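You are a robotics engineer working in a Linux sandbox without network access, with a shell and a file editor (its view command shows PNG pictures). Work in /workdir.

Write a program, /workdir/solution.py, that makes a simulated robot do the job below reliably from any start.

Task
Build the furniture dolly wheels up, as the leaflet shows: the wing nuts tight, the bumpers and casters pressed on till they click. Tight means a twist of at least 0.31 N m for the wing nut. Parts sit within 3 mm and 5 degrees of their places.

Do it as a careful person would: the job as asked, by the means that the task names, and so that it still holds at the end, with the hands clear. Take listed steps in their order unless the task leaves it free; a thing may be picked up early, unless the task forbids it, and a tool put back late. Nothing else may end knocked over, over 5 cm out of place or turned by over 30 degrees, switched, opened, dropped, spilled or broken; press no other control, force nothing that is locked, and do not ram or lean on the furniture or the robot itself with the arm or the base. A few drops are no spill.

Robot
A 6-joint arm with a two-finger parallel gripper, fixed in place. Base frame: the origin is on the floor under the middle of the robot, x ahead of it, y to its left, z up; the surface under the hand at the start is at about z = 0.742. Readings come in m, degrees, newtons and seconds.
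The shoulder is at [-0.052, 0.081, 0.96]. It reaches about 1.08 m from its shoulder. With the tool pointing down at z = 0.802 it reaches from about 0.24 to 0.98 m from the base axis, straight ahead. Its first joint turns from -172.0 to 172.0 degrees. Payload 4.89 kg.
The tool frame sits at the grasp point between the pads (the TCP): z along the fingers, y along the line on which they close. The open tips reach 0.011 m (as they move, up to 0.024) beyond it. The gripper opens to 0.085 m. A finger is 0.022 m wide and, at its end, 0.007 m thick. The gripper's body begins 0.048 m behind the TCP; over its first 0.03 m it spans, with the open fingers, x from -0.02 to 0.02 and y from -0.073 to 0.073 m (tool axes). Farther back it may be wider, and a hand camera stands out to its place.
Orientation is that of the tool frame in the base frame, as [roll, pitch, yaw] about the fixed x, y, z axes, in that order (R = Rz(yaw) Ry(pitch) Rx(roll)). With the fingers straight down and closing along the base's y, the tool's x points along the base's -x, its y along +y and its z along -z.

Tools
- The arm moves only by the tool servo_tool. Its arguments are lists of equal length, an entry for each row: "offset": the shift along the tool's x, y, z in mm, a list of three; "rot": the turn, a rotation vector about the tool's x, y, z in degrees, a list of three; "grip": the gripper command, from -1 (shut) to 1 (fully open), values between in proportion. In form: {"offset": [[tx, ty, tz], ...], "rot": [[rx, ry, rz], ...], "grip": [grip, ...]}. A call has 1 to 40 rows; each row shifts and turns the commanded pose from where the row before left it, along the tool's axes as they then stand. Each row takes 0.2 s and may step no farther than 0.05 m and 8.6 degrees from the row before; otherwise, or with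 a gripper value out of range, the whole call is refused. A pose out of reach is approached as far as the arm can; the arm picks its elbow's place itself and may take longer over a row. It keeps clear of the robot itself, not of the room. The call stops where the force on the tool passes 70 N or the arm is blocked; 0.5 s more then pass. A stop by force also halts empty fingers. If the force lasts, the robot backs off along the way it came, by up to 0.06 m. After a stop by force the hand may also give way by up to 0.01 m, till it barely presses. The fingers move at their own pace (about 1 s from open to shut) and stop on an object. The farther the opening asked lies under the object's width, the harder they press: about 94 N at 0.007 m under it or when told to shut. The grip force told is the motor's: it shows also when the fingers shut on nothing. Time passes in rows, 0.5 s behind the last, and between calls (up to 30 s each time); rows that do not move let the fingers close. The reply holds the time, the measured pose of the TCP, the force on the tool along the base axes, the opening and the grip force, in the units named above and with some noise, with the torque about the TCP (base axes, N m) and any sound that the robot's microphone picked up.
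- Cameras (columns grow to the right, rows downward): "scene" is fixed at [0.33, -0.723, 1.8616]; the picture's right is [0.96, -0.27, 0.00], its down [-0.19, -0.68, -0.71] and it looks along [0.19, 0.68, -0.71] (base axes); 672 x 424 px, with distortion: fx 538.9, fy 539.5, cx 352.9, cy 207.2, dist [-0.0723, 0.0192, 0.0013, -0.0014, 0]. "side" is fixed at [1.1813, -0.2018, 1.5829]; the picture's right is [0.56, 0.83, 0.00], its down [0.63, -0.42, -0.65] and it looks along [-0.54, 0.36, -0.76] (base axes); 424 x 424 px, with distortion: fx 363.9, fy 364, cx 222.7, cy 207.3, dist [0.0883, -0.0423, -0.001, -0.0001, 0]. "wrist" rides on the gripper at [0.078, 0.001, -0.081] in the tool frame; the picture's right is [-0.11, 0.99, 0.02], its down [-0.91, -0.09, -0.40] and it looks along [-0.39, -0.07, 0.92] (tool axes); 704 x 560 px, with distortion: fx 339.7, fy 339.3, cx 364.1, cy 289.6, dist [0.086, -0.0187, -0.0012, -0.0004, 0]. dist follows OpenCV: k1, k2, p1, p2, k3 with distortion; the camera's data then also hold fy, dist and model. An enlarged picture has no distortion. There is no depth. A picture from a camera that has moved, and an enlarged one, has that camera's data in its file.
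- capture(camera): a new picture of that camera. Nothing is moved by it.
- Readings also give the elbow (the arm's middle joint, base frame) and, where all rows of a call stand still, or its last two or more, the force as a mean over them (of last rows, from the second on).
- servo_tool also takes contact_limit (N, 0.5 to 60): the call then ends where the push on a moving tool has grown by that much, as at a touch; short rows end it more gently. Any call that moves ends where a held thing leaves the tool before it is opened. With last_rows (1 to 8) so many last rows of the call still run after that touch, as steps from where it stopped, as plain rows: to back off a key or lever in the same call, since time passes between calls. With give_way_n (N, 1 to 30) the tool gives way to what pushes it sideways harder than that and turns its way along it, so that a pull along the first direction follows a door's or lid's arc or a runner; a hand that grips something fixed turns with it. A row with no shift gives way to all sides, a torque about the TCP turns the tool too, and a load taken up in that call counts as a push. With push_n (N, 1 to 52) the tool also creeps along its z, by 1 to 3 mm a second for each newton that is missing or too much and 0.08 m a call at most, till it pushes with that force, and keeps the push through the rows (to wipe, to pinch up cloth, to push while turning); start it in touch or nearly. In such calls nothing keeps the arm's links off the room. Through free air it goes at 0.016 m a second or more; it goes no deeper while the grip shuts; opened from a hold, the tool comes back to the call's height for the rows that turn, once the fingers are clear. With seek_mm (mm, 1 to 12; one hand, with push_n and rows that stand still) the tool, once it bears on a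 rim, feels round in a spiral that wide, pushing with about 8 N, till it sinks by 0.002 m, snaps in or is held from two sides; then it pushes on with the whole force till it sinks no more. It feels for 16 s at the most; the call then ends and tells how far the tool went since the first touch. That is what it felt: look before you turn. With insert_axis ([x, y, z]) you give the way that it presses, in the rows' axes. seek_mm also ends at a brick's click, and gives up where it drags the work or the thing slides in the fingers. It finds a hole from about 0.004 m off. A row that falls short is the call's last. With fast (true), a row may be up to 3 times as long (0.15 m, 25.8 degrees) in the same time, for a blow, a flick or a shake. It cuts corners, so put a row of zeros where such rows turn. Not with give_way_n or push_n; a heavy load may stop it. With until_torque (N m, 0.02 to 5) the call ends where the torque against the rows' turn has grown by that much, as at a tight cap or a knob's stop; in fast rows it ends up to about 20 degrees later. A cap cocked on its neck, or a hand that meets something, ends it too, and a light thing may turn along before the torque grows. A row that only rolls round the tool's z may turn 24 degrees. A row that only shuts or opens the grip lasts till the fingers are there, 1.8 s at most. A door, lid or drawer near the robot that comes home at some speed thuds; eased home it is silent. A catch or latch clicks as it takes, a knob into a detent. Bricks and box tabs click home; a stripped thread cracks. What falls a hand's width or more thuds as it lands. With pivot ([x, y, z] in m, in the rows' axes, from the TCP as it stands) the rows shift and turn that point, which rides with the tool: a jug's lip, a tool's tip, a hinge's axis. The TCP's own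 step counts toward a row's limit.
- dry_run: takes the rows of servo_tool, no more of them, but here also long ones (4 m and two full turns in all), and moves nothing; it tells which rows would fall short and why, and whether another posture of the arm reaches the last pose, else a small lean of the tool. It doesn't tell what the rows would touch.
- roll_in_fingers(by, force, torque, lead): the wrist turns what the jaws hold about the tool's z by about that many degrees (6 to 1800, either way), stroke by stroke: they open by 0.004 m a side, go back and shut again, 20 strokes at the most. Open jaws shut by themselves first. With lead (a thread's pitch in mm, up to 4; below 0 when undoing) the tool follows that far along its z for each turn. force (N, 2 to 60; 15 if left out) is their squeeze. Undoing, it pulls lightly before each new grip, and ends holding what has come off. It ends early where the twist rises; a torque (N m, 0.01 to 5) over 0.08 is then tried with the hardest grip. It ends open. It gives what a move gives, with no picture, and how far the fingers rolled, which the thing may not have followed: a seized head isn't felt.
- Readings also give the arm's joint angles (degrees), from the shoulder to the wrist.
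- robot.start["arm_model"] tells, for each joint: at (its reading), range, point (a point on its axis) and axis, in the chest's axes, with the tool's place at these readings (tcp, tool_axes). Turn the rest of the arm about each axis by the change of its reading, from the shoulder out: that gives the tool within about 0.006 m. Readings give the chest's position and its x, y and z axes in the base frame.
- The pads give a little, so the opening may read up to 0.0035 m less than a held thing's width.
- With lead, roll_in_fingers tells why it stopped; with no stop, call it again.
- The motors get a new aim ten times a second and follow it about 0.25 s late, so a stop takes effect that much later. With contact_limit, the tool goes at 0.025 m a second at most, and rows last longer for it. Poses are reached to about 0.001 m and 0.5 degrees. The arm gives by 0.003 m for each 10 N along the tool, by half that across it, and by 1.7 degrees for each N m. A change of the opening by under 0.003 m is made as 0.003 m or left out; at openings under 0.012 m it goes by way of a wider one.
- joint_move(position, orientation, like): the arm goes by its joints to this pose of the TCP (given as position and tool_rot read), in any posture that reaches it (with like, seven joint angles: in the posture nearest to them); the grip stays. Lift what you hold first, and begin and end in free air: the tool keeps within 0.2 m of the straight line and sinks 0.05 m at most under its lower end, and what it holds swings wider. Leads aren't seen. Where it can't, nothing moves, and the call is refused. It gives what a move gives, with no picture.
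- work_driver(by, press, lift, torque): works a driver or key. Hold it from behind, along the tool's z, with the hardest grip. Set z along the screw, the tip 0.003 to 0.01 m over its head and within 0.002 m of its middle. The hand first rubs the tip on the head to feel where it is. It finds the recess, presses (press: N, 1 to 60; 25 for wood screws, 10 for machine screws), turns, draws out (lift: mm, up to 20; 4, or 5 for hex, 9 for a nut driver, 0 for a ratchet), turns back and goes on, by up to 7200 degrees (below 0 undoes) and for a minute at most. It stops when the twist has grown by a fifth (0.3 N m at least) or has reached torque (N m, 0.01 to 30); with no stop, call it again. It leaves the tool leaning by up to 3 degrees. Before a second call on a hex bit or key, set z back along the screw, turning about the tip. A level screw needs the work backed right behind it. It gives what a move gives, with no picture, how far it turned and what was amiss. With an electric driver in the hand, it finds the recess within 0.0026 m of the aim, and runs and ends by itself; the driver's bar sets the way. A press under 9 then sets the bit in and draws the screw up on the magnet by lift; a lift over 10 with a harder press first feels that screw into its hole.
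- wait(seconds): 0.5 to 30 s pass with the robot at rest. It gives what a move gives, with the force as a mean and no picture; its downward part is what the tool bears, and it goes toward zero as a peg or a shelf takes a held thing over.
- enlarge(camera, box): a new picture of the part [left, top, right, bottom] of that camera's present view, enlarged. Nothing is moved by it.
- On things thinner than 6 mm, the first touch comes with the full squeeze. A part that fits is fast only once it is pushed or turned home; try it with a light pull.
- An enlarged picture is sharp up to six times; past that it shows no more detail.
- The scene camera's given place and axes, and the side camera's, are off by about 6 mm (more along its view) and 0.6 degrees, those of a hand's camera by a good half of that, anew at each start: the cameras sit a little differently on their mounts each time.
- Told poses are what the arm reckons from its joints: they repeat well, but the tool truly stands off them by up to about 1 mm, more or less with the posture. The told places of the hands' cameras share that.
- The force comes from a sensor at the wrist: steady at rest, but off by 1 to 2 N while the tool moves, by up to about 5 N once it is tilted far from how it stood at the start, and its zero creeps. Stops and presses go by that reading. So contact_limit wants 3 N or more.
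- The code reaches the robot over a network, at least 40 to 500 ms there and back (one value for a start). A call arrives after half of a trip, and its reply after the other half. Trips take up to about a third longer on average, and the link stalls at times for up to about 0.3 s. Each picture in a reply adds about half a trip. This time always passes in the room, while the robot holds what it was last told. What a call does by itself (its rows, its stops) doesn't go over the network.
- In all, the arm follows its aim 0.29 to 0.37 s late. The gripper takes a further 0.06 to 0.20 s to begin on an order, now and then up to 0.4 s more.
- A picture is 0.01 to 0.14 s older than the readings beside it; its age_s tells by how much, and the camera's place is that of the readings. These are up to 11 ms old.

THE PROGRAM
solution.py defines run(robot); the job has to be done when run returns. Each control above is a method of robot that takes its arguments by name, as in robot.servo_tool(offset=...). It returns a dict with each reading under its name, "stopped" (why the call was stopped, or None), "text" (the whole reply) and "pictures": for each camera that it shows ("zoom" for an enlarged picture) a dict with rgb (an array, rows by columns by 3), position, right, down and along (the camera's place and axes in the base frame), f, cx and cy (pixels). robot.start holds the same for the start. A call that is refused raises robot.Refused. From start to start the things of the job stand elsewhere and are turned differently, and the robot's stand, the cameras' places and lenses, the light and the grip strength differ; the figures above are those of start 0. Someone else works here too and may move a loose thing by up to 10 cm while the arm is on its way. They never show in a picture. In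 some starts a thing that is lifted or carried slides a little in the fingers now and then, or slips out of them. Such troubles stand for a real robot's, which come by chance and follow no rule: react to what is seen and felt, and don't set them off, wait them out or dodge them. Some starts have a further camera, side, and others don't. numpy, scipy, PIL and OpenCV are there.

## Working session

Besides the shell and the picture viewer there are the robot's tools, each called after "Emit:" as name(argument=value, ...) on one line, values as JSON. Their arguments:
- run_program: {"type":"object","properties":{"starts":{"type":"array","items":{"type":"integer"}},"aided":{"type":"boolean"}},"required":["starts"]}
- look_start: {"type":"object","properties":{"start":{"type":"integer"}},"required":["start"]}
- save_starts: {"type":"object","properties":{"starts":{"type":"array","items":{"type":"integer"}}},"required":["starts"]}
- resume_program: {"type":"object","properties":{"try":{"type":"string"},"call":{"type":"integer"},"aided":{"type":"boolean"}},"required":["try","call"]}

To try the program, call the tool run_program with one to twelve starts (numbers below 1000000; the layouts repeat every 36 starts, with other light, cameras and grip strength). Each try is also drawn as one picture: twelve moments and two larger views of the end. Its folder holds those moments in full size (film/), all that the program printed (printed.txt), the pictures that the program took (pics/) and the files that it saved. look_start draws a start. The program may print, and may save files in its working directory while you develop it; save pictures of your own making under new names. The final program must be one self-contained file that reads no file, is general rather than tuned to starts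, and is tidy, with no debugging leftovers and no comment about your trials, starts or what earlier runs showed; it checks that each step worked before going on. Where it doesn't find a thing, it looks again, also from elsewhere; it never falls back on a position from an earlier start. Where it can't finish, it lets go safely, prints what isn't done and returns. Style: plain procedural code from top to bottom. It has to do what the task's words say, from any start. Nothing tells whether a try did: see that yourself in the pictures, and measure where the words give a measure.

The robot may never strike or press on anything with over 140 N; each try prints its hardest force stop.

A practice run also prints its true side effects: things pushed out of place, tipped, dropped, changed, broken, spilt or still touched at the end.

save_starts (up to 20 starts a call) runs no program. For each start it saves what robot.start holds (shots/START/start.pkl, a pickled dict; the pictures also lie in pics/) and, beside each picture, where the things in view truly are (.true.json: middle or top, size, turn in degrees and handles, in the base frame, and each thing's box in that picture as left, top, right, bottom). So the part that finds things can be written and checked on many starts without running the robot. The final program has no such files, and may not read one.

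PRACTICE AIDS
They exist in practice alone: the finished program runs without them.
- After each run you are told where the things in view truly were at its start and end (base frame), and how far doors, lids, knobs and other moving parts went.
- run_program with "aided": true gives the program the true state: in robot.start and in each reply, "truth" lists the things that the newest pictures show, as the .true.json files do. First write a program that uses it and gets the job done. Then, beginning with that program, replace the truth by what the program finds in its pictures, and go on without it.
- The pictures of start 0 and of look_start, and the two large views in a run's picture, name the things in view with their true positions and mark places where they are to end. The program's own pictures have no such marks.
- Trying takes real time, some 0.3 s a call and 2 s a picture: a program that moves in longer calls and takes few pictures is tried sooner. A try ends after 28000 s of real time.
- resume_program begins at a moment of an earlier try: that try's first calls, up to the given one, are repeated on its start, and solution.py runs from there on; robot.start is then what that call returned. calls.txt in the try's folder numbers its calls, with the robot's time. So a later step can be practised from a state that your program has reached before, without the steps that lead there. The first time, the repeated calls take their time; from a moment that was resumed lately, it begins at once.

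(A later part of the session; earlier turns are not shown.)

View /workdir/v/a.png

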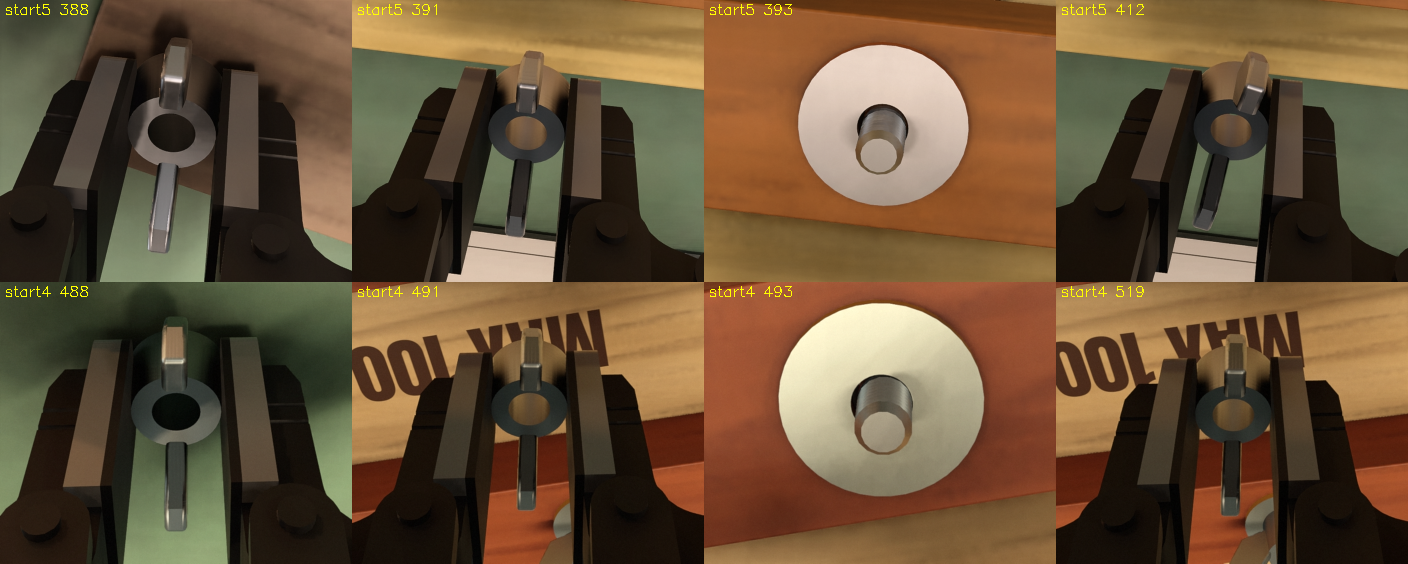

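```bash
cd /workdir && ls && ls src && wc -l src/* && cat mk.sh && cat ed.py && cat lg.sh && cat src/a_head.py src/b_models.py
```

```text
debug.py
ed.py
exp
lg.sh
lint.py
mk.sh
mont.py
pics
pm.py
runs
shots
solution.py
src
start0
v
a_head.py
b_models.py
c_vision.py
d_arm.py
e_deck.py
f_survey.py
g_plan.py
h_work.py
i_main.py
   97 src/a_head.py
  159 src/b_models.py
  174 src/c_vision.py
  166 src/d_arm.py
   87 src/e_deck.py
  202 src/f_survey.py
  217 src/g_plan.py
  357 src/h_work.py
  109 src/i_main.py
 1568 total
#!/bin/bash
# mk.sh [checkpoint] : debug build;  mk.sh final : final build
cd /workdir
if [ "$1" = final ]; then cat src/[a-z]_*.py | grep -v '#D$' > solution.py
else cat src/[a-z]_*.py debug.py > solution.py
  [ -n "$1" ] && sed -i "s#^RESUME = None#RESUME = '/workdir/$1'#" solution.py
fi
python3 lint.py solution.py; wc -l solution.py
import glob
def sub(old,new):
    hits=[f for f in sorted(glob.glob('/workdir/src/*.py')) if old in open(f).read()]
    assert len(hits)==1 and open(hits[0]).read().count(old)==1,(hits,old)
    s=open(hits[0]).read(); open(hits[0],'w').write(s.replace(old,new))
def func(name,new):
    import re
    for f in sorted(glob.glob('/workdir/src/*.py')):
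        s=open(f).read(); m=re.search(r'^def %s\(.*?(?=\n\n\n|\n*\Z)'%name,s,re.S|re.M)
        if m:
            t=s[:m.start()]+new.strip('\n')+s[m.end():]
            open(f,'w').write(re.sub(r'\n{4,}','\n\n\n',t).rstrip('\n')+'\n'); return
    raise KeyError(name)
#!/bin/bash
# lg.sh run from to
awk -v a=$2 -v b=$3 '$1>=a && $1<=b' /workdir/runs/$1/log.txt | grep -v -e stroke -e checkpoint | sed 's/; the commanded pose.*\x27\]/]/; s/  */ /g' | cut -c1-${4:-150}
"""Builds the furniture dolly wheels up: bumpers, battens, washers, wing nuts, casters.

Lengths are in mm, angles in degrees, poses are 4 x 4 matrices in the base frame.
Everything is located by fitting edge models of the parts to pictures of the hand camera.
"""
import itertools

import cv2
import numpy as np
from numpy.linalg import inv, norm
from scipy.spatial.transform import Rotation

UP = np.array([0.0, 0.0, 1.0])
TABLE_ABOUT = 742.0   # the height that the task names; the true one is measured
TIGHT = 0.31          # N m; the nuts get well over this
SURE, LIKELY = 0.62, 0.52     # shares of a shape's edges that a picture has to bear out
arm = {}      # the robot and its latest readings
world = {}    # what has been found on the table
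shapes = {}   # edge models at the size of this kit


class Setback(Exception):
    """A step did not go as planned."""


# ---------------------------------------------------------------- geometry

def shift(x, y, z):
    T = np.eye(4)
    T[:3, 3] = x, y, z
    return T


def turn(vector):
    T = np.eye(4)
    T[:3, :3] = cv2.Rodrigues(np.radians(np.array(vector, float)))[0]
    return T


def rx(angle):
    return turn([angle, 0, 0])


def ry(angle):
    return turn([0, angle, 0])


def rz(angle):
    return turn([0, 0, angle])


def at(T):
    return T[:3, 3]


def apply(T, points):
    return np.asarray(points, float) @ T[:3, :3].T + T[:3, 3]


def placed(T, position):
    """T with its origin at position."""
    return shift(*(position - at(T))) @ T


def raised(T, height):
    return shift(0, 0, height) @ T


def turned(T, vector, pivot):
    """T turned by a rotation vector about a point."""
    return shift(*pivot) @ turn(vector) @ shift(*-np.asarray(pivot)) @ T


def rotvec(T):
    return Rotation.from_matrix(T[:3, :3]).as_rotvec(degrees=True)


def unit(v):
    return v / (norm(v, axis=-1, keepdims=True) + 1e-12)


def bearing(v):
    return np.degrees(np.arctan2(v[1], v[0]))


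def wrap(angle, period=360):
    return (angle + period / 2) % period - period / 2


def between(a, b):
    return np.degrees(np.arccos(np.clip(unit(a) @ unit(b), -1, 1)))


def apart(a, b):
    """Level distance of two points."""
    return norm((np.asarray(a)[..., :2] - np.asarray(b)[..., :2]), axis=-1)


# ---------------------------------------------------------------- edge models
# A convex solid is a stack of closed outlines. A shape holds points along the edges of its
# solids and of its holes, each with the normals of the two faces that meet there.

def lathe(profile, T=np.eye(4), sides=40):
    a = np.arange(sides) * 2 * np.pi / sides
    unit_ring = np.c_[np.cos(a), np.sin(a)] / np.cos(np.pi / sides)
    return apply(T, [np.c_[r * unit_ring, np.full(sides, z)] for r, z in profile])


def prism(outline, low, high, T=np.eye(4)):
    return apply(T, [[(x, y, z) for x, y in outline] for z in (low, high)])


def block(x0, x1, y0, y1, z0, z1):
    return prism([(x0, y0), (x1, y0), (x1, y1), (x0, y1)], z0, z1)


def hole(radius, T):
    """A circle on the face that looks along the z of T."""
    return lathe([(radius, 0)], T)[0], T[:3, 2]


def skin(stack, spacing):
    """Points all over a solid's faces."""
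    rings = [np.broadcast_to(stack[0].mean(0), stack[0].shape), *stack, np.broadcast_to(stack[-1].mean(0), stack[0].shape)]
    points = []
    for a, b in zip(rings, rings[1:]):
        layers = np.linspace(a, b, int(norm(b - a, axis=1).max() / spacing) + 2)
        for here, ahead in zip(layers.swapaxes(0, 1), np.roll(layers, -1, 1).swapaxes(0, 1)):
            points.append(np.linspace(here, ahead, int(norm(ahead - here, axis=1).max() / spacing) + 2).reshape(-1, 3))
    return np.vstack(points)


def make_shape(solids, holes=(), scale=1.0, spacing=2.5, middle=None):
    """solids: (stack of outlines, weight of each outline's edge); holes count fully."""
    edges, planes = [], []
    for stack, weights in solids:
        stack = stack * scale
        weights = np.broadcast_to(weights, len(stack))
        ahead = np.roll(stack, -1, axis=1)
        walls = unit(np.cross(ahead[:-1] - stack[:-1], stack[1:] - stack[:-1]))
        cap = np.broadcast_to(unit(np.cross(stack[0], ahead[0]).sum(0)), (1,) + stack.shape[1:])
        normals = np.concatenate([cap, walls, cap])
        corners = np.concatenate([stack[:1], stack])
        normals = normals * np.sign(((corners - stack.mean(axis=(0, 1))) * normals).sum(2, keepdims=True))
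        faces = np.concatenate([normals, (corners * normals).sum(2, keepdims=True)], axis=2)
        planes.append(np.vstack([faces[0, :1], faces[-1, :1], faces[1:-1].reshape(-1, 4)]))
        for i, k in np.ndindex(stack.shape[:2]):
            edges.append((stack[i, k], ahead[i, k], normals[i, k], normals[i + 1, k], weights[i], False))
            if i:
                edges.append((stack[i - 1, k], stack[i, k], normals[i, k - 1], normals[i, k],
                              (weights[i - 1] + weights[i]) / 2, False))
    for ring, normal in holes:
        edges += [(a * scale, b * scale, normal, normal, 1.0, True) for a, b in zip(ring, np.roll(ring, -1, 0))]
    rows = []
    for a, b, left, right, weight, drawn in edges:
        count = max(1, round(norm(b - a) / spacing))
        rest = np.r_[unit(b - a), left, right, weight, drawn or left @ right < 0.9]
        rows += [np.concatenate([a + (b - a) * (k + 0.5) / count, rest]) for k in range(count)]
    rows = np.array(rows)
    points = rows[:, :3]
    middle = (points.min(0) + points.max(0)) / 2 if middle is None else np.array(middle) * scale
    cloud = np.vstack([points[rows[:, 13] > 0]] + [skin(stack * scale, spacing) for stack, _ in solids])
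    return dict(points=points, along=rows[:, 3:6], left=rows[:, 6:9], right=rows[:, 9:12], weight=rows[:, 12],
                crease=rows[:, 13] > 0, planes=planes, middle=middle, radius=norm(points - middle, axis=1).max(),
                cloud=cloud[np.unique(np.round(cloud / max(spacing, 3.5)), axis=0, return_index=True)[1]])


CORNERS = ((1, 1), (-1, 1), (-1, -1), (1, -1))
PIN, BOLT, SOCKET = (176, 111), (48, 62), 128     # places on the deck and along a batten
DECK_TOP, BATTEN_TOP, SOCKET_TOP, WASHER_TOP = 18, 42, 44, 44
PIN_TOP, BOLT_TOP, STEM = 32.3, 55.5, 21
AXLE = (12, 0, 40)
RACK_BOARD, RACK_POST, RACK_BAR = 8, 20, 24         # heights on the rack that holds washers and casters
RACK_HOLES, RACK_ROW = -76.5, (-120, -40, 40, 120)
PIN_PROFILE = [(4, DECK_TOP), (4, PIN_TOP - 2.5), (2.3, PIN_TOP)]
BOLT_PROFILE = [(4, DECK_TOP), (4, BOLT_TOP - 1.5), (2.75, BOLT_TOP)]
# The parts in the leaflet's order, with their places on the deck; and how far over its place each first meets it.
SEATS = {"bumper": [(x, y, DECK_TOP) for x in (PIN[0], -PIN[0]) for y in (PIN[1], -PIN[1])],
         "batten": [(0, y, DECK_TOP) for y in (BOLT[1], -BOLT[1])],
         "washer": [(x, y, BATTEN_TOP) for x in (-BOLT[0], BOLT[0]) for y in (BOLT[1], -BOLT[1])],
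         "nut": [(x, y, WASHER_TOP) for x in (-BOLT[0], BOLT[0]) for y in (BOLT[1], -BOLT[1])],
         "caster": [(x, y, SOCKET_TOP) for x in (SOCKET, -SOCKET) for y in (BOLT[1], -BOLT[1])]}
ENTRY = {"bumper": 14.3, "batten": 37.5, "washer": 13.5, "nut": 11.5, "caster": STEM}


def deck_shape(scale):
    rim = [(173 * sx + 16.9 * np.cos(a), 108 * sy + 16.9 * np.sin(a))
           for k, (sx, sy) in enumerate(CORNERS) for a in np.radians(np.arange(0, 91, 15) + 90 * k)]
    posts = [(lathe(profile, shift(x * sx, y * sy, 0), 16), (0, 0.3, 1))
             for (x, y), profile in ((PIN, PIN_PROFILE), (BOLT, BOLT_PROFILE)) for sx, sy in CORNERS]
    return make_shape([(prism(rim, 0, DECK_TOP - 0.2), (0.1, 0.5))] + posts, scale=scale, spacing=6)


def build_shapes(scale):
    """All parts of the kit keep their proportions; scale is the size of this one."""
    def add(name, solids, holes=(), spacing=2.5, middle=None):
        shapes[name] = make_shape(solids, holes, scale, spacing, middle)

    shapes["deck"] = deck_shape(scale)
    add("pin", [(lathe(PIN_PROFILE, sides=24), (0.3, 0.3, 1))], spacing=1)
    add("bolt", [(lathe([(4, 46)] + BOLT_PROFILE[1:], sides=24), (0, 0.4, 1))], spacing=1)
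    add("bumper", [(lathe([(20, 0), (22, 3), (22, 13), (20, 16)]), (0.2, 0.3, 0.7, 1))],
        [hole(4.3, shift(0, 0, 16)), hole(4.3, rx(180))])
    add("washer", [(lathe([(15, 0), (15, 2)]), (0.3, 1))], [hole(4.5, shift(0, 0, 2))])
    wing = [(7, 2), (17, 7), (21, 16), (18.8, 22), (13, 21.2), (7, 11.5)]
    add("nut", [(lathe([(9.5, 0), (8, 12)]), (0.3, 1))]
        + [(prism(wing, -1.75, 1.75, rz(a) @ rx(90)), 0.6) for a in (0, 180)],
        [hole(4.27, shift(0, 0, 12)), hole(4.27, rx(180))], 1.5)
    ends = [shift(side * SOCKET, 0, 26) for side in (1, -1)]
    flange = [(12.85, -2), (12, 0)]
    add("socket", [(lathe(flange, shift(0, 0, SOCKET_TOP)), (0.3, 1))], [hole(7.25, shift(0, 0, SOCKET_TOP))])
    add("batten", [(block(-150, 150, -20, 20, 0, 23.9), (0.3, 1))] + [(lathe(flange, T), (0.3, 1)) for T in ends],
        [hole(4.6, shift(side * BOLT[0], 0, 24)) for side in (1, -1)] + [hole(7.25, T) for T in ends], 4)
    fork = [(6.3, 48.7), (-13.8, 20.2), (-13.8, 9.5), (14.9, 9.5), (22.9, 40.1), (18, 48.7)]
    head = [(lathe([(11.8, 0), (16, 3.1), (16, 11.2)]), 0.5),
            (lathe([(21.9, -9.7), (24.9, -5.9), (24.9, 5.9), (21.9, 9.7)], shift(*AXLE) @ rx(90)), 1)]
    head += [(prism(fork, side * 11, side * 13.8, rx(90)), (0.4, 1)) for side in (1, -1)]
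    hubs = [hole(15, shift(*AXLE) @ rx(a) @ shift(0, 0, 9.7)) for a in (90, -90)]
    add("caster", head + [(lathe([(3.1, -STEM), (4.95, 3 - STEM), (4.95, 0)], sides=20), (1, 0.5, 0.5))], hubs,
        middle=AXLE)
    add("caster head", head, hubs)
    add("rack", [(block(-107, 92, -154, 154, 0, RACK_BOARD), (0.3, 1)), (block(-107, -47, -154, 154, 8, RACK_BAR), (0.2, 0.7))]
        + [(lathe([(7, RACK_BOARD), (7, RACK_POST)], shift(0, y, 0), 16), 0) for y in RACK_ROW],
        [hole(5.5, shift(RACK_HOLES, y, RACK_BAR)) for y in RACK_ROW], 5)
    shapes["leaflet"] = make_shape([(prism([(0, 0), (280, 0), (170, 272), (120, 272)], -218, 218, rz(90) @ rx(90)), 1)],
                                   spacing=10)


def hidden(planes, points, eye):
    """Which of the points are covered, seen from eye, by convex solids given as their planes."""
    covered = np.zeros(len(points), bool)
    for faces in planes:
        start = points @ faces[:, :3].T - faces[:, 3] + 0.2
        slope = faces[:, :3] @ eye - faces[:, 3] + 0.2 - start
        cut = -start / np.where(abs(slope) < 1e-9, 1e-9, slope)
        covered |= np.where(slope < 0, cut, 0).max(1, initial=0) < np.where(slope >= 0, cut, 1).min(1, initial=1)
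    return covered


def tip_depth(gap):
    """How far the fingertips reach beyond the TCP at this opening."""
    return np.sqrt(57 ** 2 - (gap / 2 - 6) ** 2) - 33


def finger_boxes(gap):
    """The fingers as boxes (x0, x1, y0, y1, z0, z1) in the tool frame."""
    tip, y = tip_depth(gap), gap / 2
    one = [(-11.5, 11.5, y, y + 7.5, tip - 38, tip), (-9, 9, y + 2, y + 16, tip - 38, tip - 9),
           (-15, 15, y, y + 21, tip - 62, tip - 37), (-20, 20, y + 2, y + 36, tip - 90, tip - 48)]
    return one + [(x0, x1, -y1, -y0, z0, z1) for x0, x1, y0, y1, z0, z1 in one]


def finger_planes(gap):
    axes = np.array([[-1, 0, 0], [1, 0, 0], [0, -1, 0], [0, 1, 0], [0, 0, -1], [0, 0, 1]])
    return [np.c_[axes, np.array(box) * axes.sum(1) + 1.5] for box in finger_boxes(gap)]
```

```bash
cd /workdir && cat src/c_vision.py src/d_arm.py
```

```text
# ---------------------------------------------------------------- fitting shapes to pictures
# A view is an enlarged (so undistorted) picture with the camera's told pose, the tool's pose
# and the things that ride in front of the lens.

def eye_of(view):
    return view["told"] @ arm["eye_fix"]


def pixels(view, points):
    q = apply(inv(eye_of(view)), points)
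    return view["f"] * q[..., :2] / np.maximum(q[..., 2:], 1.0) + view["centre"]


def smoothed(view, sigma):
    """The picture at a set brightness with its shadows lifted, blurred by about sigma pixels."""
    level = max(0, round(2 * np.log2(max(sigma, 1e-3) / 0.9)))
    if level not in view["blurs"]:
        lifted = np.sqrt(view["rgb"].astype(np.float32) + 6)
        lifted *= 220 / lifted.mean()
        view["blurs"][level] = cv2.GaussianBlur(lifted, (0, 0), 0.9 * 2 ** (level / 2))
    return view["blurs"][level]


def in_sight(view, points):
    """Which of the points lie in the picture and behind neither the fingers nor what they hold."""
    uv = pixels(view, points)
    clear = (uv > 4).all(1) & (uv < view["size"] - 5).all(1)
    for planes, T in view["screens"]:
        clear[clear] = ~hidden(planes, apply(inv(T), points[clear]), apply(inv(T), at(eye_of(view))))
    return clear


def outline(shape, T, eye):
    """Places, directions and weights of the edge points that show from eye."""
    local = apply(inv(T), eye)
    rays = local - shape["points"]
    left, right = (rays * shape["left"]).sum(1) > 0, (rays * shape["right"]).sum(1) > 0
    shown = np.flatnonzero(((left ^ right) | (shape["crease"] & left)) & (shape["weight"] > 0))
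    shown = shown[~hidden(shape["planes"], shape["points"][shown], local)]
    return apply(T, shape["points"][shown]), shape["along"][shown] @ T[:3, :3].T, shape["weight"][shown]


def find_edges(shape, T, view, reach):
    """For each visible edge point: place, direction across, way to the picture's edge, weight, clearness."""
    eye = at(eye_of(view))
    points, along, weight = outline(shape, T, eye)
    keep = in_sight(view, points) & (norm(np.cross(unit(points - eye), along), axis=1) > 0.25)
    points, along, weight = points[keep], along[keep], weight[keep]
    if not len(points):
        return points, along, weight, weight, weight
    across = unit(np.cross(points - eye, along))
    pixel = np.median((points - eye) @ eye_of(view)[:3, 2]) / view["f"]
    reach = max(reach, 3 * pixel)
    step = max(reach / 12, 0.7 * pixel)
    ways = np.arange(-round(reach / step) - 2, round(reach / step) + 3) * step
    picture = smoothed(view, 0.9 * step / pixel)
    profile = 0
    for side in (-2 * step, 0, 2 * step):
        uv = pixels(view, (points + side * along)[:, None] + ways[:, None] * across[:, None])
        profile = profile + cv2.remap(picture, uv.astype(np.float32), None, cv2.INTER_LINEAR,
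                                      borderMode=cv2.BORDER_REPLICATE) / 3
    slope = norm(profile[:, 2:] - profile[:, :-2], axis=2)
    floor = 2.5 * np.percentile(slope, 20) + 1.5
    before, here, after = slope[:, :-2], slope[:, 1:-1], slope[:, 2:]
    clearness = np.clip((here - min(floor, 8)) / 8, 0, 1) * (here >= before) * (here > after)
    best = (clearness * here ** 0.3 * np.exp(-1.5 * (ways[2:-2] / reach) ** 2)).argmax(1)
    pick = np.arange(len(points)), best
    bend = np.minimum(before[pick] - 2 * here[pick] + after[pick], -1e-6)
    way = ways[2:-2][best] + step * np.clip((before[pick] - after[pick]) / (2 * bend), -0.5, 0.5)
    return points, across, way, weight, clearness[pick]


def agreement(shape, T, views):
    """The share of the shape's visible edges that the pictures bear out."""
    found = total = 0
    for view in views:
        pixel = norm(at(T) - at(eye_of(view))) / view["f"]
        tolerance = max(0.3 + min(shape["radius"], 100) / 150, 0.9 * pixel)
        _, _, way, weight, clearness = find_edges(shape, T, view, 2 * tolerance)
        found += (weight * np.minimum(2 * clearness, 1) * (abs(way) < tolerance)).sum()
        total += weight.sum()
    return found / max(total, 12)


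def robust_step(A, ways, weights, softness, slack, so_far):
    """Least squares that discounts outliers; slack says how far each unknown may stray."""
    step = np.zeros(A.shape[1])
    for _ in range(4):
        w = 4 * weights / (1 + ((ways - A @ step) / softness) ** 2) ** 2 / max(softness, 0.3) ** 2 * 0.09
        step = np.linalg.solve(A.T @ (w[:, None] * A) + np.diag(slack ** -2.0),
                               A.T @ (w * ways) - so_far / slack ** 2)
    return step


def fit(shape, T, views, slack, reach=2.0, axes=np.eye(4)):
    """Draws the pose T to the pictures' edges. slack: leeway of the three shifts and turns along axes."""
    slack, so_far, R = np.maximum(np.array(slack, float), 1e-3), np.zeros(6), axes[:3, :3]
    for span in np.geomspace(reach, min(reach, 0.5 + shape["radius"] / 200), 5):
        found = [find_edges(shape, T, view, span) for view in views]
        points, across, ways, weight, clearness = (np.concatenate(column) for column in zip(*found))
        pivot = apply(T, shape["middle"])
        A = np.c_[across @ R, np.radians(np.cross(points - pivot, across)) @ R]
        step = robust_step(A, ways, weight * clearness, 0.5 * span, slack, so_far)
        so_far += step
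        T = shift(*R @ step[:3]) @ turned(T, R @ step[3:], pivot)
    return T, agreement(shape, T, views)


def from_above(view, middle, half, cell):
    """The picture laid on the level square round middle: colours, where it is seen, and each cell's place."""
    ticks = np.arange(-round(half / cell), round(half / cell) + 1) * cell
    places = np.dstack(np.meshgrid(ticks, ticks) + (np.zeros((len(ticks),) * 2),)) + middle
    pixel = norm(middle - at(eye_of(view))) / view["f"]
    flat = cv2.remap(smoothed(view, 0.5 * cell / pixel), pixels(view, places).astype(np.float32), None,
                     cv2.INTER_LINEAR, borderMode=cv2.BORDER_REPLICATE)
    coarse = cv2.resize(places, (len(ticks) // 6 + 1,) * 2)
    seen = in_sight(view, coarse.reshape(-1, 3)).reshape(coarse.shape[:2])
    return flat, cv2.resize(seen.astype(np.float32), flat.shape[:2]) > 0.99, places


def edge_maps(flat, seen):
    """For eight directions, how surely an edge crosses that direction at each cell (0 to 1)."""
    gx, gy = cv2.Sobel(flat, cv2.CV_32F, 1, 0) / 4, cv2.Sobel(flat, cv2.CV_32F, 0, 1) / 4
    xx, yy, xy = (gx * gx).sum(2), (gy * gy).sum(2), (gx * gy).sum(2)
    power = xx + yy
    floor = 6 * np.percentile(power[seen], 30) + 30 if seen.any() else 1.0
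    strength = power / (0.5 * power + 0.5 * cv2.dilate(power, np.ones((3, 3))) + floor) * seen
    cos2, sin2 = (xx - yy) / (power + 1e-6), 2 * xy / (power + 1e-6)
    maps = [strength * np.maximum(cos2 * np.cos(a) + sin2 * np.sin(a), 0) ** 2 for a in np.arange(8) * np.pi / 4]
    return [cv2.GaussianBlur(m.astype(np.float32), (0, 0), 0.6) for m in maps]


def match(maps, offsets, along, weight, margin):
    """Slides edge points (offsets in cells) over the maps; the result is smaller by margin all round."""
    size = len(maps[0]) - 2 * margin
    corners = np.clip(np.round(offsets).astype(int) + margin, 0, 2 * margin)
    directions = np.round(np.arctan2(along[:, 0], -along[:, 1]) / np.pi * 8).astype(int) % 8
    total = np.zeros((size, size), np.float32)
    for (x, y), direction, w in zip(corners, directions, weight):
        cv2.scaleAdd(maps[direction][y:y + size, x:x + size], float(w), total, total)
    return total / max(weight.sum(), 1e-6)


def search(shape, guesses, view, within, keep=3, spread=0.0):
    """Tries each guessed pose at all level shifts up to within; gives the best few unlike poses, spread apart."""
    eye = at(eye_of(view))
    cell = max(0.5, shape["radius"] / 150, min(within / 100, shape["radius"] / 36))
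    middle = np.mean([apply(T, shape["middle"]) for T in guesses], axis=0)
    slant = norm(eye - middle) / (eye[2] - middle[2])
    margin = round((shape["radius"] * min(slant + 0.1, 2) + 10) / cell)
    flat, seen, _ = from_above(view, middle, (margin + round(within / cell)) * cell, cell)
    maps = edge_maps(flat, seen)
    results = []
    for T in guesses:
        points, along, weight = outline(shape, T, eye)
        some = slice(None, None, len(points) // 130 + 1)
        ends = [eye + (p - eye) * ((middle[2] - eye[2]) / (p[:, 2:] - eye[2]))
                for p in (points[some], points[some] + 0.5 * along[some])]
        scores = match(maps, (ends[0] - middle)[:, :2] / cell, ends[1] - ends[0], weight[some], margin)
        for _ in range(keep):
            _, top, _, where = cv2.minMaxLoc(scores)
            results.append((top, shift(*(np.array(where) - len(scores) // 2) * cell, 0) @ T))
            cv2.circle(scores, where, max(6, int(spread / cell)), 0.0, -1)
    results.sort(key=lambda result: -result[0])
    best = []
    for top, T in results:
        if len(best) == keep or top < 0.12:
            break
        gaps = [apart(apply(T, shape["middle"]), apply(B, shape["middle"])) for B in best]
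        if all(gap >= spread and (gap > 8 * cell or norm((T - B)[:3, :3]) > 0.6) for gap, B in zip(gaps, best)):
            best.append(T)
    return best


# ---------------------------------------------------------------- the arm

HAND_DOWN = np.diag([-1.0, 1.0, -1.0, 1.0])
OPEN = 85.0
HOVER = 70.0    # the hand looks at a part from this far behind its grip
WRIST = 68.0    # radius of the wrist's housings


def hand(position, heading, tilt=0.0):
    """Tool pose whose camera looks along heading, the fingers swung that way by tilt from straight down."""
    return shift(*position) @ rz(heading) @ ry(-tilt) @ HAND_DOWN


def read_arm_model(start):
    """Link lengths, from the axes of the joints."""
    model = start["arm_model"]
    point, axis = np.array(model["point"]) * 1000, np.array(model["axis"])

    def link(a, b):
        return norm(np.cross(point[b] - point[a], axis[1]))

    wrist = point[5] + axis[1] * ((point[6] - point[5]) @ axis[1])
    wrist = wrist + axis[5] * ((point[6] - wrist) @ axis[5])
    arm.update(base=np.array(start["chest position"]) * 1000 + [point[0][0], point[0][1], point[1][2]],
               upper=link(1, 3), fore=link(3, 4), aside=(wrist - point[0]) @ axis[1],
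               neck=norm(np.cross(wrist - point[4], axis[1])), hand=norm(np.array(model["tcp"]) * 1000 - wrist))


def posture(T):
    """Base turn and the three wrist angles for a tool pose, and the forearm's end (out, up) from the shoulder."""
    z = T[:3, 2]
    wrist = at(T) - arm["hand"] * z - arm["base"]
    swing = np.arctan2(wrist[1], wrist[0]) - np.arcsin(min(1, arm["aside"] / norm(wrist[:2])))
    out, left = np.array([np.cos(swing), np.sin(swing), 0]), np.array([-np.sin(swing), np.cos(swing), 0])
    back = unit(z[2] * out - (z @ out) * UP)
    end = wrist + arm["neck"] * back
    angles = swing, np.arctan2(-back[2], -back @ out), np.arcsin(z @ left), np.arctan2(-back @ T[:3, 1], back @ T[:3, 0])
    return np.degrees(angles), np.array([end @ out, end[2]])


def in_reach(T, spare=8):
    (_, pitch, side, roll), end = posture(T)
    return bool(abs(roll) < 172 and abs(side) < 72 and abs(pitch) < 100 and end[0] > 130
                and norm(end) < arm["upper"] + arm["fore"] - spare)


def path(A, B, step=45.0, twist=7.5):
    """Poses from A to B on a straight line; the wrist angles blend, so none runs past its end."""
    first, last = posture(A)[0], posture(B)[0]
    count = max(1, int(np.ceil(norm(at(B) - at(A)) / step)))
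    while True:
        poses = [A]
        for share in np.arange(1, count + 1) / count:
            swing, pitch, side, roll = first + share * (last - first)
            poses.append(shift(*(at(A) + share * (at(B) - at(A)))) @ rz(swing) @ ry(-pitch) @ rx(side) @ rz(-roll)
                         @ HAND_DOWN)
        widest = max(norm(rotvec(inv(a) @ b)) for a, b in zip(poses, poses[1:]))
        if widest <= twist:
            return poses[1:]
        count = max(count + 1, int(count * widest / twist))


def note(reply):
    T = shift(*np.array(reply["position"]) * 1000)
    T[:3, :3] = Rotation.from_euler("xyz", reply["tool_rot"], degrees=True).as_matrix()
    arm.update(T=T, gap=reply["finger_gap"] * 1000, squeeze=reply["gripper_force"],
               force=np.array(reply.get("mean force", reply["force"])), twist=reply["wrist_torque"][2])
    arm["clicks"] += any(line.startswith("heard") and ("snap" in line or "click" in line)
                         for line in reply["text"].splitlines())
    arm["clock"] = reply["clock"]  #D
    return reply


def follow_aim(travel, stopped):
    """Rows add to the commanded pose, which the readings only scatter round: keep a running estimate of it."""
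    off, twist = at(arm["T"]) - at(arm["aim"]), rotvec(arm["T"] @ inv(arm["aim"]))
    if stopped or norm(off) > 2.5 or norm(twist) > 1.2:
        arm.update(aim=arm["T"], doubt=np.ones(2))
        return
    doubt = arm["doubt"] + [0.05 + arm["doubt"][1] * (travel / 150) ** 2, 0.02]
    arm["doubt"] = gain = doubt / (doubt + 1)
    arm["aim"] = shift(*gain[0] * off) @ turned(arm["aim"], gain[1] * twist, at(arm["aim"]))


def send(poses, openings=None, loaded=False, **options):
    """Runs the tool through poses, a row each. A loaded tool is held off its commanded pose by what it bears on."""
    openings = openings or [arm["opening"]] * len(poses)
    for k in range(0, len(poses), 40):
        chain = [arm["aim"]] + poses[k:k + 40]
        steps = [inv(a) @ b for a, b in zip(chain, chain[1:])]
        reply = note(arm["robot"].servo_tool(
            offset=[at(s).round(3).tolist() for s in steps], rot=[rotvec(s).round(4).tolist() for s in steps],
            grip=[float(np.clip(2 * o / OPEN - 1, -1, 1)) for o in openings[k:k + 40]], **options))
        arm.update(aim=chain[-1], opening=openings[k:k + 40][-1])
        extra = [l[:110] for l in reply["text"].split("\n") if not l.startswith(("clock", "position", "tool_rot", "force", "wrist_torque", "finger_gap", "gripper_force", "joint angles", "elbow", "joints allow", "chest", "mean force")) and "as was asked" not in l]  #D
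        if extra: log("  !", extra, at(arm["T"]), arm["force"])  #D
        if reply["stopped"] or not loaded:
            follow_aim(norm(at(chain[-1]) - at(chain[0])), reply["stopped"])
        if arm["held"] and arm["gap"] < arm["opening"] + 1.5:
            raise Setback("the %s slipped out of the fingers" % arm["held"]["kind"])
        if reply["stopped"] and not (options or loaded):
            raise Setback("the arm was stopped on its way")
        if reply["stopped"]:
            break
    return reply


def go(*targets, step=45.0, rest=1, **options):
    poses = [arm["aim"]]
    for T in targets:
        poses += path(poses[-1], T, step) + [T] * rest
    return send(poses[1:], **options)


def feel(T, force=6.0, step=2.5):
    """Creeps to T; tells whether it touched something on the way."""
    return bool(go(T, step=step, contact_limit=force)["stopped"])


def set_fingers(opening, **options):
    return send([arm["aim"]], [min(opening, OPEN)], **options)


def told_pose(picture):
    T = shift(*np.array(picture["position"]) * 1000)
    T[:3, :3] = Rotation.from_matrix(np.c_[picture["right"], picture["down"], picture["along"]]).as_matrix()
    return T


def sight(tool, picture=None):
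    """The view that the hand camera has from this tool pose; without a picture it only tells what would show."""
    lens, screens = picture or arm["lens"], [(finger_planes(arm["gap"]), tool)]
    if arm["held"]:
        screens.append((shapes[arm["held"]["kind"]]["planes"], tool @ arm["held"]["grip"]))
    return dict(rgb=lens["rgb"], size=np.array(lens["rgb"].shape[1::-1]), f=lens["f"], blurs={}, screens=screens,
                centre=np.array([lens["cx"], lens["cy"]]) - 0.5, told=tool @ arm["mount"], tool=tool)


def look(points=None, margin=0.0):
    """A view from the hand camera: all of it, or enlarged round the points with a margin in mm."""
    whole = sight(arm["T"])
    size = whole["size"]
    low, high = np.zeros(2), size
    if points is not None:
        points = np.atleast_2d(points)
        uv = pixels(whole, points)
        pad = whole["f"] * margin / np.maximum(apply(inv(eye_of(whole)), points)[:, 2:], 20)
        low, high = np.clip((uv - pad).min(0), 0, size), np.clip((uv + pad).max(0), 0, size)
        half = size / 2 * np.clip(((high - low) / size).max(), 1 / 6, 1)
        middle = np.clip((low + high) / 2, half, size - half)
        low, high = middle - half, middle + half
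    picture = arm["robot"].enlarge(camera="wrist", box=[int(round(v)) for v in (*low, *high)])["pictures"]["zoom"]
    return sight(told_pose(picture) @ inv(arm["mount"]), picture)


def wake(robot):
    for store in (arm, world, shapes):
        store.clear()
    arm.update(robot=robot, eye_fix=np.eye(4), doubt=np.ones(2), held=None, clicks=0)
    world.update(loose=[], built=[])
    note(robot.start)
    read_arm_model(robot.start)
    lens = robot.start["pictures"].get("wrist") or robot.capture(camera="wrist")["pictures"]["wrist"]
    arm.update(aim=arm["T"], opening=OPEN, lens=lens, mount=inv(arm["T"]) @ told_pose(lens))
```

```bash
cd /workdir && cat src/e_deck.py src/f_survey.py
```

```text
# ---------------------------------------------------------------- finding the deck, truing the camera

def sized(scale):
    return np.diag([scale, scale, scale, 1.0])


def outward(point):
    """The bearing of a point from the arm's first joint."""
    return bearing(point - arm["base"])


def lookout(azimuth, radius=620.0, height=260.0):
    """A tool pose high over the table, from which the camera looks down on it."""
    return hand(apply(shift(*arm["base"]) @ rz(azimuth), [radius, 0, height]), azimuth)


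def adjust(deck, views, reach, eye_slack):
    """Fits the deck's pose and size (both in the matrix deck) and the camera's seat on the hand to the views."""
    shape = shapes["plain deck"]
    slack = np.r_[30, 30, 8, 0.05, 0.05, 10, 0.05, np.full(3, 4 * eye_slack), np.full(3, 0.5 * eye_slack)]
    so_far = np.r_[np.zeros(7), at(arm["eye_fix"]), rotvec(arm["eye_fix"])]
    for span in np.geomspace(reach, 1.0, 7):
        rows = []
        for view in views:
            points, across, ways, weight, clearness = find_edges(shape, deck, view, span)
            eye, spokes = eye_of(view), points - at(deck)
            rows.append(np.c_[across, np.radians(np.cross(spokes, across)), (spokes * across).sum(1),
                              -across @ eye[:3, :3], -np.radians(np.cross(points - at(eye), across)) @ eye[:3, :3],
                              ways, weight * clearness])
        rows = np.vstack(rows)
        step = robust_step(rows[:, :13], rows[:, 13], rows[:, 14], 0.5 * span, slack, so_far)
        so_far += step
        deck = shift(*step[:3]) @ turned(deck, step[3:6], at(deck)) @ sized(1 + step[6])
        arm["eye_fix"] = arm["eye_fix"] @ shift(*step[7:10]) @ turn(step[10:])
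    return deck, agreement(shape, deck, views)


def spot_deck(view, level):
    """The deck, of any size, in a wide view of a table at about this level; or None."""
    eye = eye_of(view)
    below = np.r_[at(eye)[:2] + 0.5 * eye[:2, 2] * (at(eye)[2] - level), level]
    guesses = [shift(*below) @ rz(yaw) @ sized(scale) for yaw in range(0, 180, 3) for scale in (0.93, 0.97, 1.02, 1.07)]
    fits = [adjust(T, [view], 14, 1e-4) for T in search(shapes["plain deck"], guesses, view, 350, 4)]
    deck, score = max(fits, key=lambda result: result[1], default=(None, 0))
    return deck if score > 0.55 else None


def find_deck():
    """Sweeps the camera round the robot till it has the deck; then looks at it from many sides."""
    shapes["plain deck"] = deck_shape(1.0)
    first = outward(at(arm["T"]))
    go(placed(arm["aim"], np.r_[at(arm["aim"])[:2], at(lookout(0))[2]]), rest=0)
    for azimuth in sorted(range(-120, 121, 30), key=lambda a: abs(a - first)):
        go(lookout(azimuth, 540), rest=2)
        deck = spot_deck(look(), TABLE_ABOUT)
        if deck is not None and measure_deck(outward(at(deck))):
            return True
    return False


def measure_deck(azimuth):
    go(lookout(azimuth, 560), rest=2)
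    views = [look()]
    deck = spot_deck(views[0], TABLE_ABOUT)
    if deck is None:
        return False
    if deck[:3, 1] @ (at(deck) - arm["base"]) < 0:
        deck = deck @ rz(180)
    away = bearing(deck[:3, 1])
    for x in (170, -170):
        go(hand(apply(deck, [x, -40, 220]), away), rest=2)
        views.append(look(apply(deck, shapes["plain deck"]["cloud"]), 25))
    deck, score = adjust(deck, views, 10, 1.0)
    for sx, sy, heading, tilt in ((-1, -1, 140, 0), (-1, 1, 50, 0), (1, 1, -40, 0), (1, -1, -130, 0),
                                  (-1, -1, -90, -35), (1, -1, -90, 30)):
        if score < 0.6:
            return False
        bolt = apply(deck, [sx * BOLT[0], sy * BOLT[1], BOLT_TOP])
        go(hand(bolt, away + heading, tilt) @ shift(0, 0, -55), rest=2)
        views += [look(apply(deck, shapes["plain deck"]["cloud"]), 15), look(bolt, 25)]
        deck, score = adjust(deck, views, 4, 1.0)
    log("deck", at(deck), bearing(deck[:3, 0]), norm(deck[:3, 0]) * 100, at(arm["eye_fix"]), rotvec(arm["eye_fix"]), score)  #D
    world.update(scale=norm(deck[:3, 0]), level=at(deck)[2], deck=shift(*at(deck)) @ rz(bearing(deck[:3, 0])))
    build_shapes(world["scale"])
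    return score > 0.6


# ---------------------------------------------------------------- what stands on the table
# world["loose"] lists the parts that are still to be fitted, each with its kind, pose T and score;
# world["built"] lists (kind, pose on the deck) of those that are in place.

def things(skip=None):
    """(shape name, pose) of everything known, but for one loose part."""
    return ([(name, world[name]) for name in ("deck", "rack", "leaflet") if name in world]
            + [(kind, world["deck"] @ T) for kind, T in world["built"]]
            + [(part["kind"], part["T"]) for part in world["loose"] if part is not skip])


def cloud(name, T):
    return apply(T, shapes[name]["cloud"])


def centre(name, T):
    return apply(T, shapes[name]["middle"])


def screened(view, point, radius, others):
    """The view, knowing that these other things may stand between the camera and what lies round point."""
    ray = unit(at(eye_of(view)) - point)
    near = [(shapes[name]["planes"], T) for name, T in others if name not in ("deck", "rack")
            and norm(np.cross(centre(name, T) - point, ray)) < radius + shapes[name]["radius"]]
    return dict(view, screens=view["screens"] + near)


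def ground(point):
    """The height of what lies under a point: the table, the rack, the deck or a batten on it."""
    s = world["scale"]
    x, y, _ = apply(inv(world["deck"]), point) / s
    height = DECK_TOP if abs(x) < 194 and abs(y) < 129 else 0
    if any(kind == "batten" and abs(x) < 152 and abs(y - T[1, 3] / s) < 22 for kind, T in world["built"]):
        height = BATTEN_TOP
    if "rack" in world:
        x, y, _ = apply(inv(world["rack"]), point) / s
        if -111 < x < 96 and abs(y) < 158:
            height = RACK_BAR if x < -45 else RACK_BOARD
    return world["level"] + height * s


def settle(kind, T, eye):
    """A pose found at the table's level, slid along the line of sight up onto what it lies on."""
    middle = centre(kind, T)
    for height in np.array([BATTEN_TOP, RACK_BAR, DECK_TOP, RACK_BOARD]) * world["scale"]:
        way = (eye - middle) / (eye[2] - middle[2]) * height
        if abs(ground(middle + way) - world["level"] - height) < 1:
            return shift(*way) @ T
    return T


def rack_seats(kind):
    """The poses in which the rack holds this kind of part."""
    if "rack" not in world or kind not in ("washer", "caster"):
        return []
    x, z = (0, RACK_POST) if kind == "washer" else (RACK_HOLES, RACK_BAR)
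    return [world["rack"] @ shift(*np.array([x, y, z]) * world["scale"]) for y in RACK_ROW]


def rest_poses(kind, place):
    """The ways in which a part lies on a level top, with its middle over place."""
    faces, yaws = [np.eye(4)], {"batten": range(0, 180, 2), "nut": range(0, 180, 12), "caster": range(0, 360, 10)}
    if kind == "caster":
        faces = [shift(0, 0, 16.5 * world["scale"]) @ ry(-1) @ rx(side * 93) for side in (1, -1)]
    poses = [rz(yaw) @ face for face in faces for yaw in yaws.get(kind, [0])]
    return [shift(*place) @ shift(*-centre(kind, T)[:2], 0) @ T for T in poses]


def shown(kind, T):
    """The name of the shape that shows: a caster that stands has its stem in a hole."""
    return "caster head" if kind == "caster" and T[2, 2] > 0.98 else kind


def pin_down(name, guesses, within, others=()):
    """Enlarges a thing that has about one of the guessed poses; gives its pose, the score and the view."""
    shape, lean, middle = shapes[name], 2 * name.startswith("caster"), centre(name, guesses[0])
    view = look(np.vstack([cloud(name, T)[::5] for T in guesses]), within + 3)
    view = screened(view, middle, shape["radius"] + within, others)
    starts = search(shape, guesses, view, within, 2 + lean) or guesses[:1]
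    T, score = max((fit(shape, T, [view], (3, 3, 0, lean, lean, 8)) for T in starts), key=lambda result: result[1])
    points = outline(shape, T, at(eye_of(view)))[0]
    return T, score * min(1.0, in_sight(view, points).mean() / 0.55), view


def missing(kind):
    """How many parts of a kind are not surely accounted for."""
    known = [name for name, _ in world["built"]] + [part["kind"] for part in world["loose"] if part["score"] > SURE]
    return len(SEATS[kind]) - known.count(kind)


def add_part(kind, T, score):
    """Lists a part that was seen, unless a better seen thing has its place."""
    def overlaps(name, other):
        return min(apart(cloud(name, other), centre(kind, T)).min(), apart(cloud(kind, T), centre(name, other)).min()) < 6

    rivals = [part for part in world["loose"] if overlaps(part["kind"], part["T"])]
    taken = any(name != "batten" and overlaps(name, world["deck"] @ seat) for name, seat in world["built"])
    if score < LIKELY or taken or any(part["score"] >= score for part in rivals):
        return None
    log("found", kind, at(inv(world["deck"]) @ T), T[2, 2], score)  #D
    part = dict(kind=kind, T=T, score=score, tries=0)
    forget(*rivals)
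    world["loose"].append(part)
    return part


def forget(*parts):
    world["loose"] = [part for part in world["loose"] if not any(part is other for other in parts)]


def spot(kind, view, middle, within):
    """Looks for parts of a kind that lie round middle in the present view."""
    shape, eye = shapes[kind], at(eye_of(view))
    sure = [(part["kind"], part["T"]) for part in world["loose"] if part["score"] > SURE + 0.1]
    sure += [(name, T) for name, T in things() if name == "leaflet"]
    sure += [(name, world["deck"] @ T) for name, T in world["built"] if name != "batten" or kind == "batten"]
    view = screened(view, middle, 1.5 * within + shape["radius"], sure)
    for T in search(shape, rest_poses(kind, np.r_[middle[:2], world["level"]]), view, within, 3, 25):
        if kind == "batten":
            T = settle(kind, T, eye)
            add_part(kind, *pin_down(kind, [T @ rz(yaw / 2) for yaw in range(-4, 5)], 25)[:2])
        elif fit(shape, T, [view], (3, 3, 0, 0, 0, 8))[1] > LIKELY - 0.12:
            rest = settle(kind, T, eye)
            place = np.r_[centre(kind, rest)[:2], world["level"] + rest[2, 3] - T[2, 3]]
            if not any(apart(place, at(seat)) < 25 for seat in rack_seats(kind)):
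                add_part(kind, *pin_down(kind, rest_poses(kind, place), 8, sure)[:2])
        if missing(kind) <= 0:
            break


def spot_on_rack():
    for kind, yaws in (("caster", range(0, 360, 10)), ("washer", [0])):
        for seat in rack_seats(kind):
            if in_sight(sight(arm["T"]), cloud(kind, seat)).all():
                add_part(kind, *pin_down(shown(kind, seat), [seat @ rz(yaw) for yaw in yaws], 5)[:2])


def find_rack(view):
    guesses = [shift(*at(view["tool"])[:2], world["level"]) @ rz(yaw) for yaw in range(0, 360, 2)]
    turns = [rz(flip + yaw / 2) for flip in (0, 180) for yaw in range(-4, 5)]
    found = [pin_down("rack", [T @ R for R in turns], 30) for T in search(shapes["rack"], guesses, view, 320, 3)]
    T, score, _ = max(found, key=lambda result: result[1], default=(None, 0, None))
    log("rack", score)  #D
    if score > 0.6:
        world["rack"] = T
    return score > 0.6


def find_leaflet():
    """The leaflet is a bright board that leans back, somewhere behind the deck."""
    views = []
    for x in (-120, 120):
        go(hand(apply(world["deck"], [x, -20, 430]), bearing(world["deck"][:3, 1]), 28), rest=2)
        views.append(look())
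    places = apply(world["deck"], np.mgrid[-300:301:7, 130:420:5, 0:1].reshape(3, -1).T)
    brightness = [np.log(smoothed(view, 1.2)[..., 0]) for view in views]
    results = []
    for yaw, lean in itertools.product(range(-30, 31, 2), (25, 29, 33)):
        T, contrast, rims = placed(world["deck"], np.zeros(3)) @ rz(yaw), 0, []
        for grow in (-5, 7):
            corners = np.array([(x * (207 + grow), 0, 148 + z * (148 + grow)) for x, z in CORNERS])
            rims.append(apply(T @ rx(-lean), np.linspace(corners, np.roll(corners, -1, 0), 9)[1:-1].reshape(-1, 3)))
        for view, picture in zip(views, brightness):
            inside, outside = (cv2.remap(picture, pixels(view, places[:, None] + rim).astype(np.float32), None,
                                         cv2.INTER_LINEAR, borderMode=cv2.BORDER_REPLICATE) for rim in rims)
            contrast += np.clip(inside - outside, -0.25, 0.25).mean(1) / len(views)
        results.append((contrast.max(), placed(T, places[contrast.argmax()])))
    contrast, T = max(results, key=lambda result: result[0])
    log("leaflet", contrast, at(inv(world["deck"]) @ T), bearing((inv(world["deck"]) @ T)[:3, 0]))  #D
    if contrast > 0.05:
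        world["leaflet"] = T


def survey(stations, kinds):
    """Scans the table, patch by patch, from high stations (azimuth from the deck's, radius, height)."""
    stations = [lookout(outward(at(world["deck"])) + azimuth, radius, height) for azimuth, radius, height in stations]
    patches = [middle for middle in at(world["deck"]) + np.mgrid[-900:901:150, -900:901:150, 0:1].reshape(3, -1).T
               if 300 < apart(middle, arm["base"]) < 1140 and (abs(apply(inv(world["deck"]), middle) - [0, 75, 0]) < [780, 430, 1]).all()]
    patches.sort(key=lambda middle: apart(middle, at(world["deck"])))
    square = 100 * np.c_[np.array(CORNERS + ((0, 0),)), np.zeros(5)]
    set_fingers(OPEN)
    rack_seen = False
    for station in stations:
        travel(station)
        view = look()
        rack_seen = rack_seen or find_rack(view)
        if any(kind in kinds and missing(kind) > 0 for kind in ("washer", "caster")):
            spot_on_rack()
        if "batten" in kinds and missing("batten") > 0:
            spot("batten", view, at(station), 350)
        for middle in patches:
            first, second = sorted(stations, key=lambda T: apart(middle, at(T @ arm["mount"])))[:2]
            wanted = [kind for kind in kinds if kind != "batten" and missing(kind) > 0]
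            due = first is station or second is station and not in_sight(sight(first), middle + square).all()
            if wanted and due and in_sight(view, middle + square).any():
                patch = look(middle, 135)
                for kind in reversed(wanted):
                    spot(kind, patch, middle, 95)
        if all(missing(kind) <= 0 for kind in kinds):
            break
```

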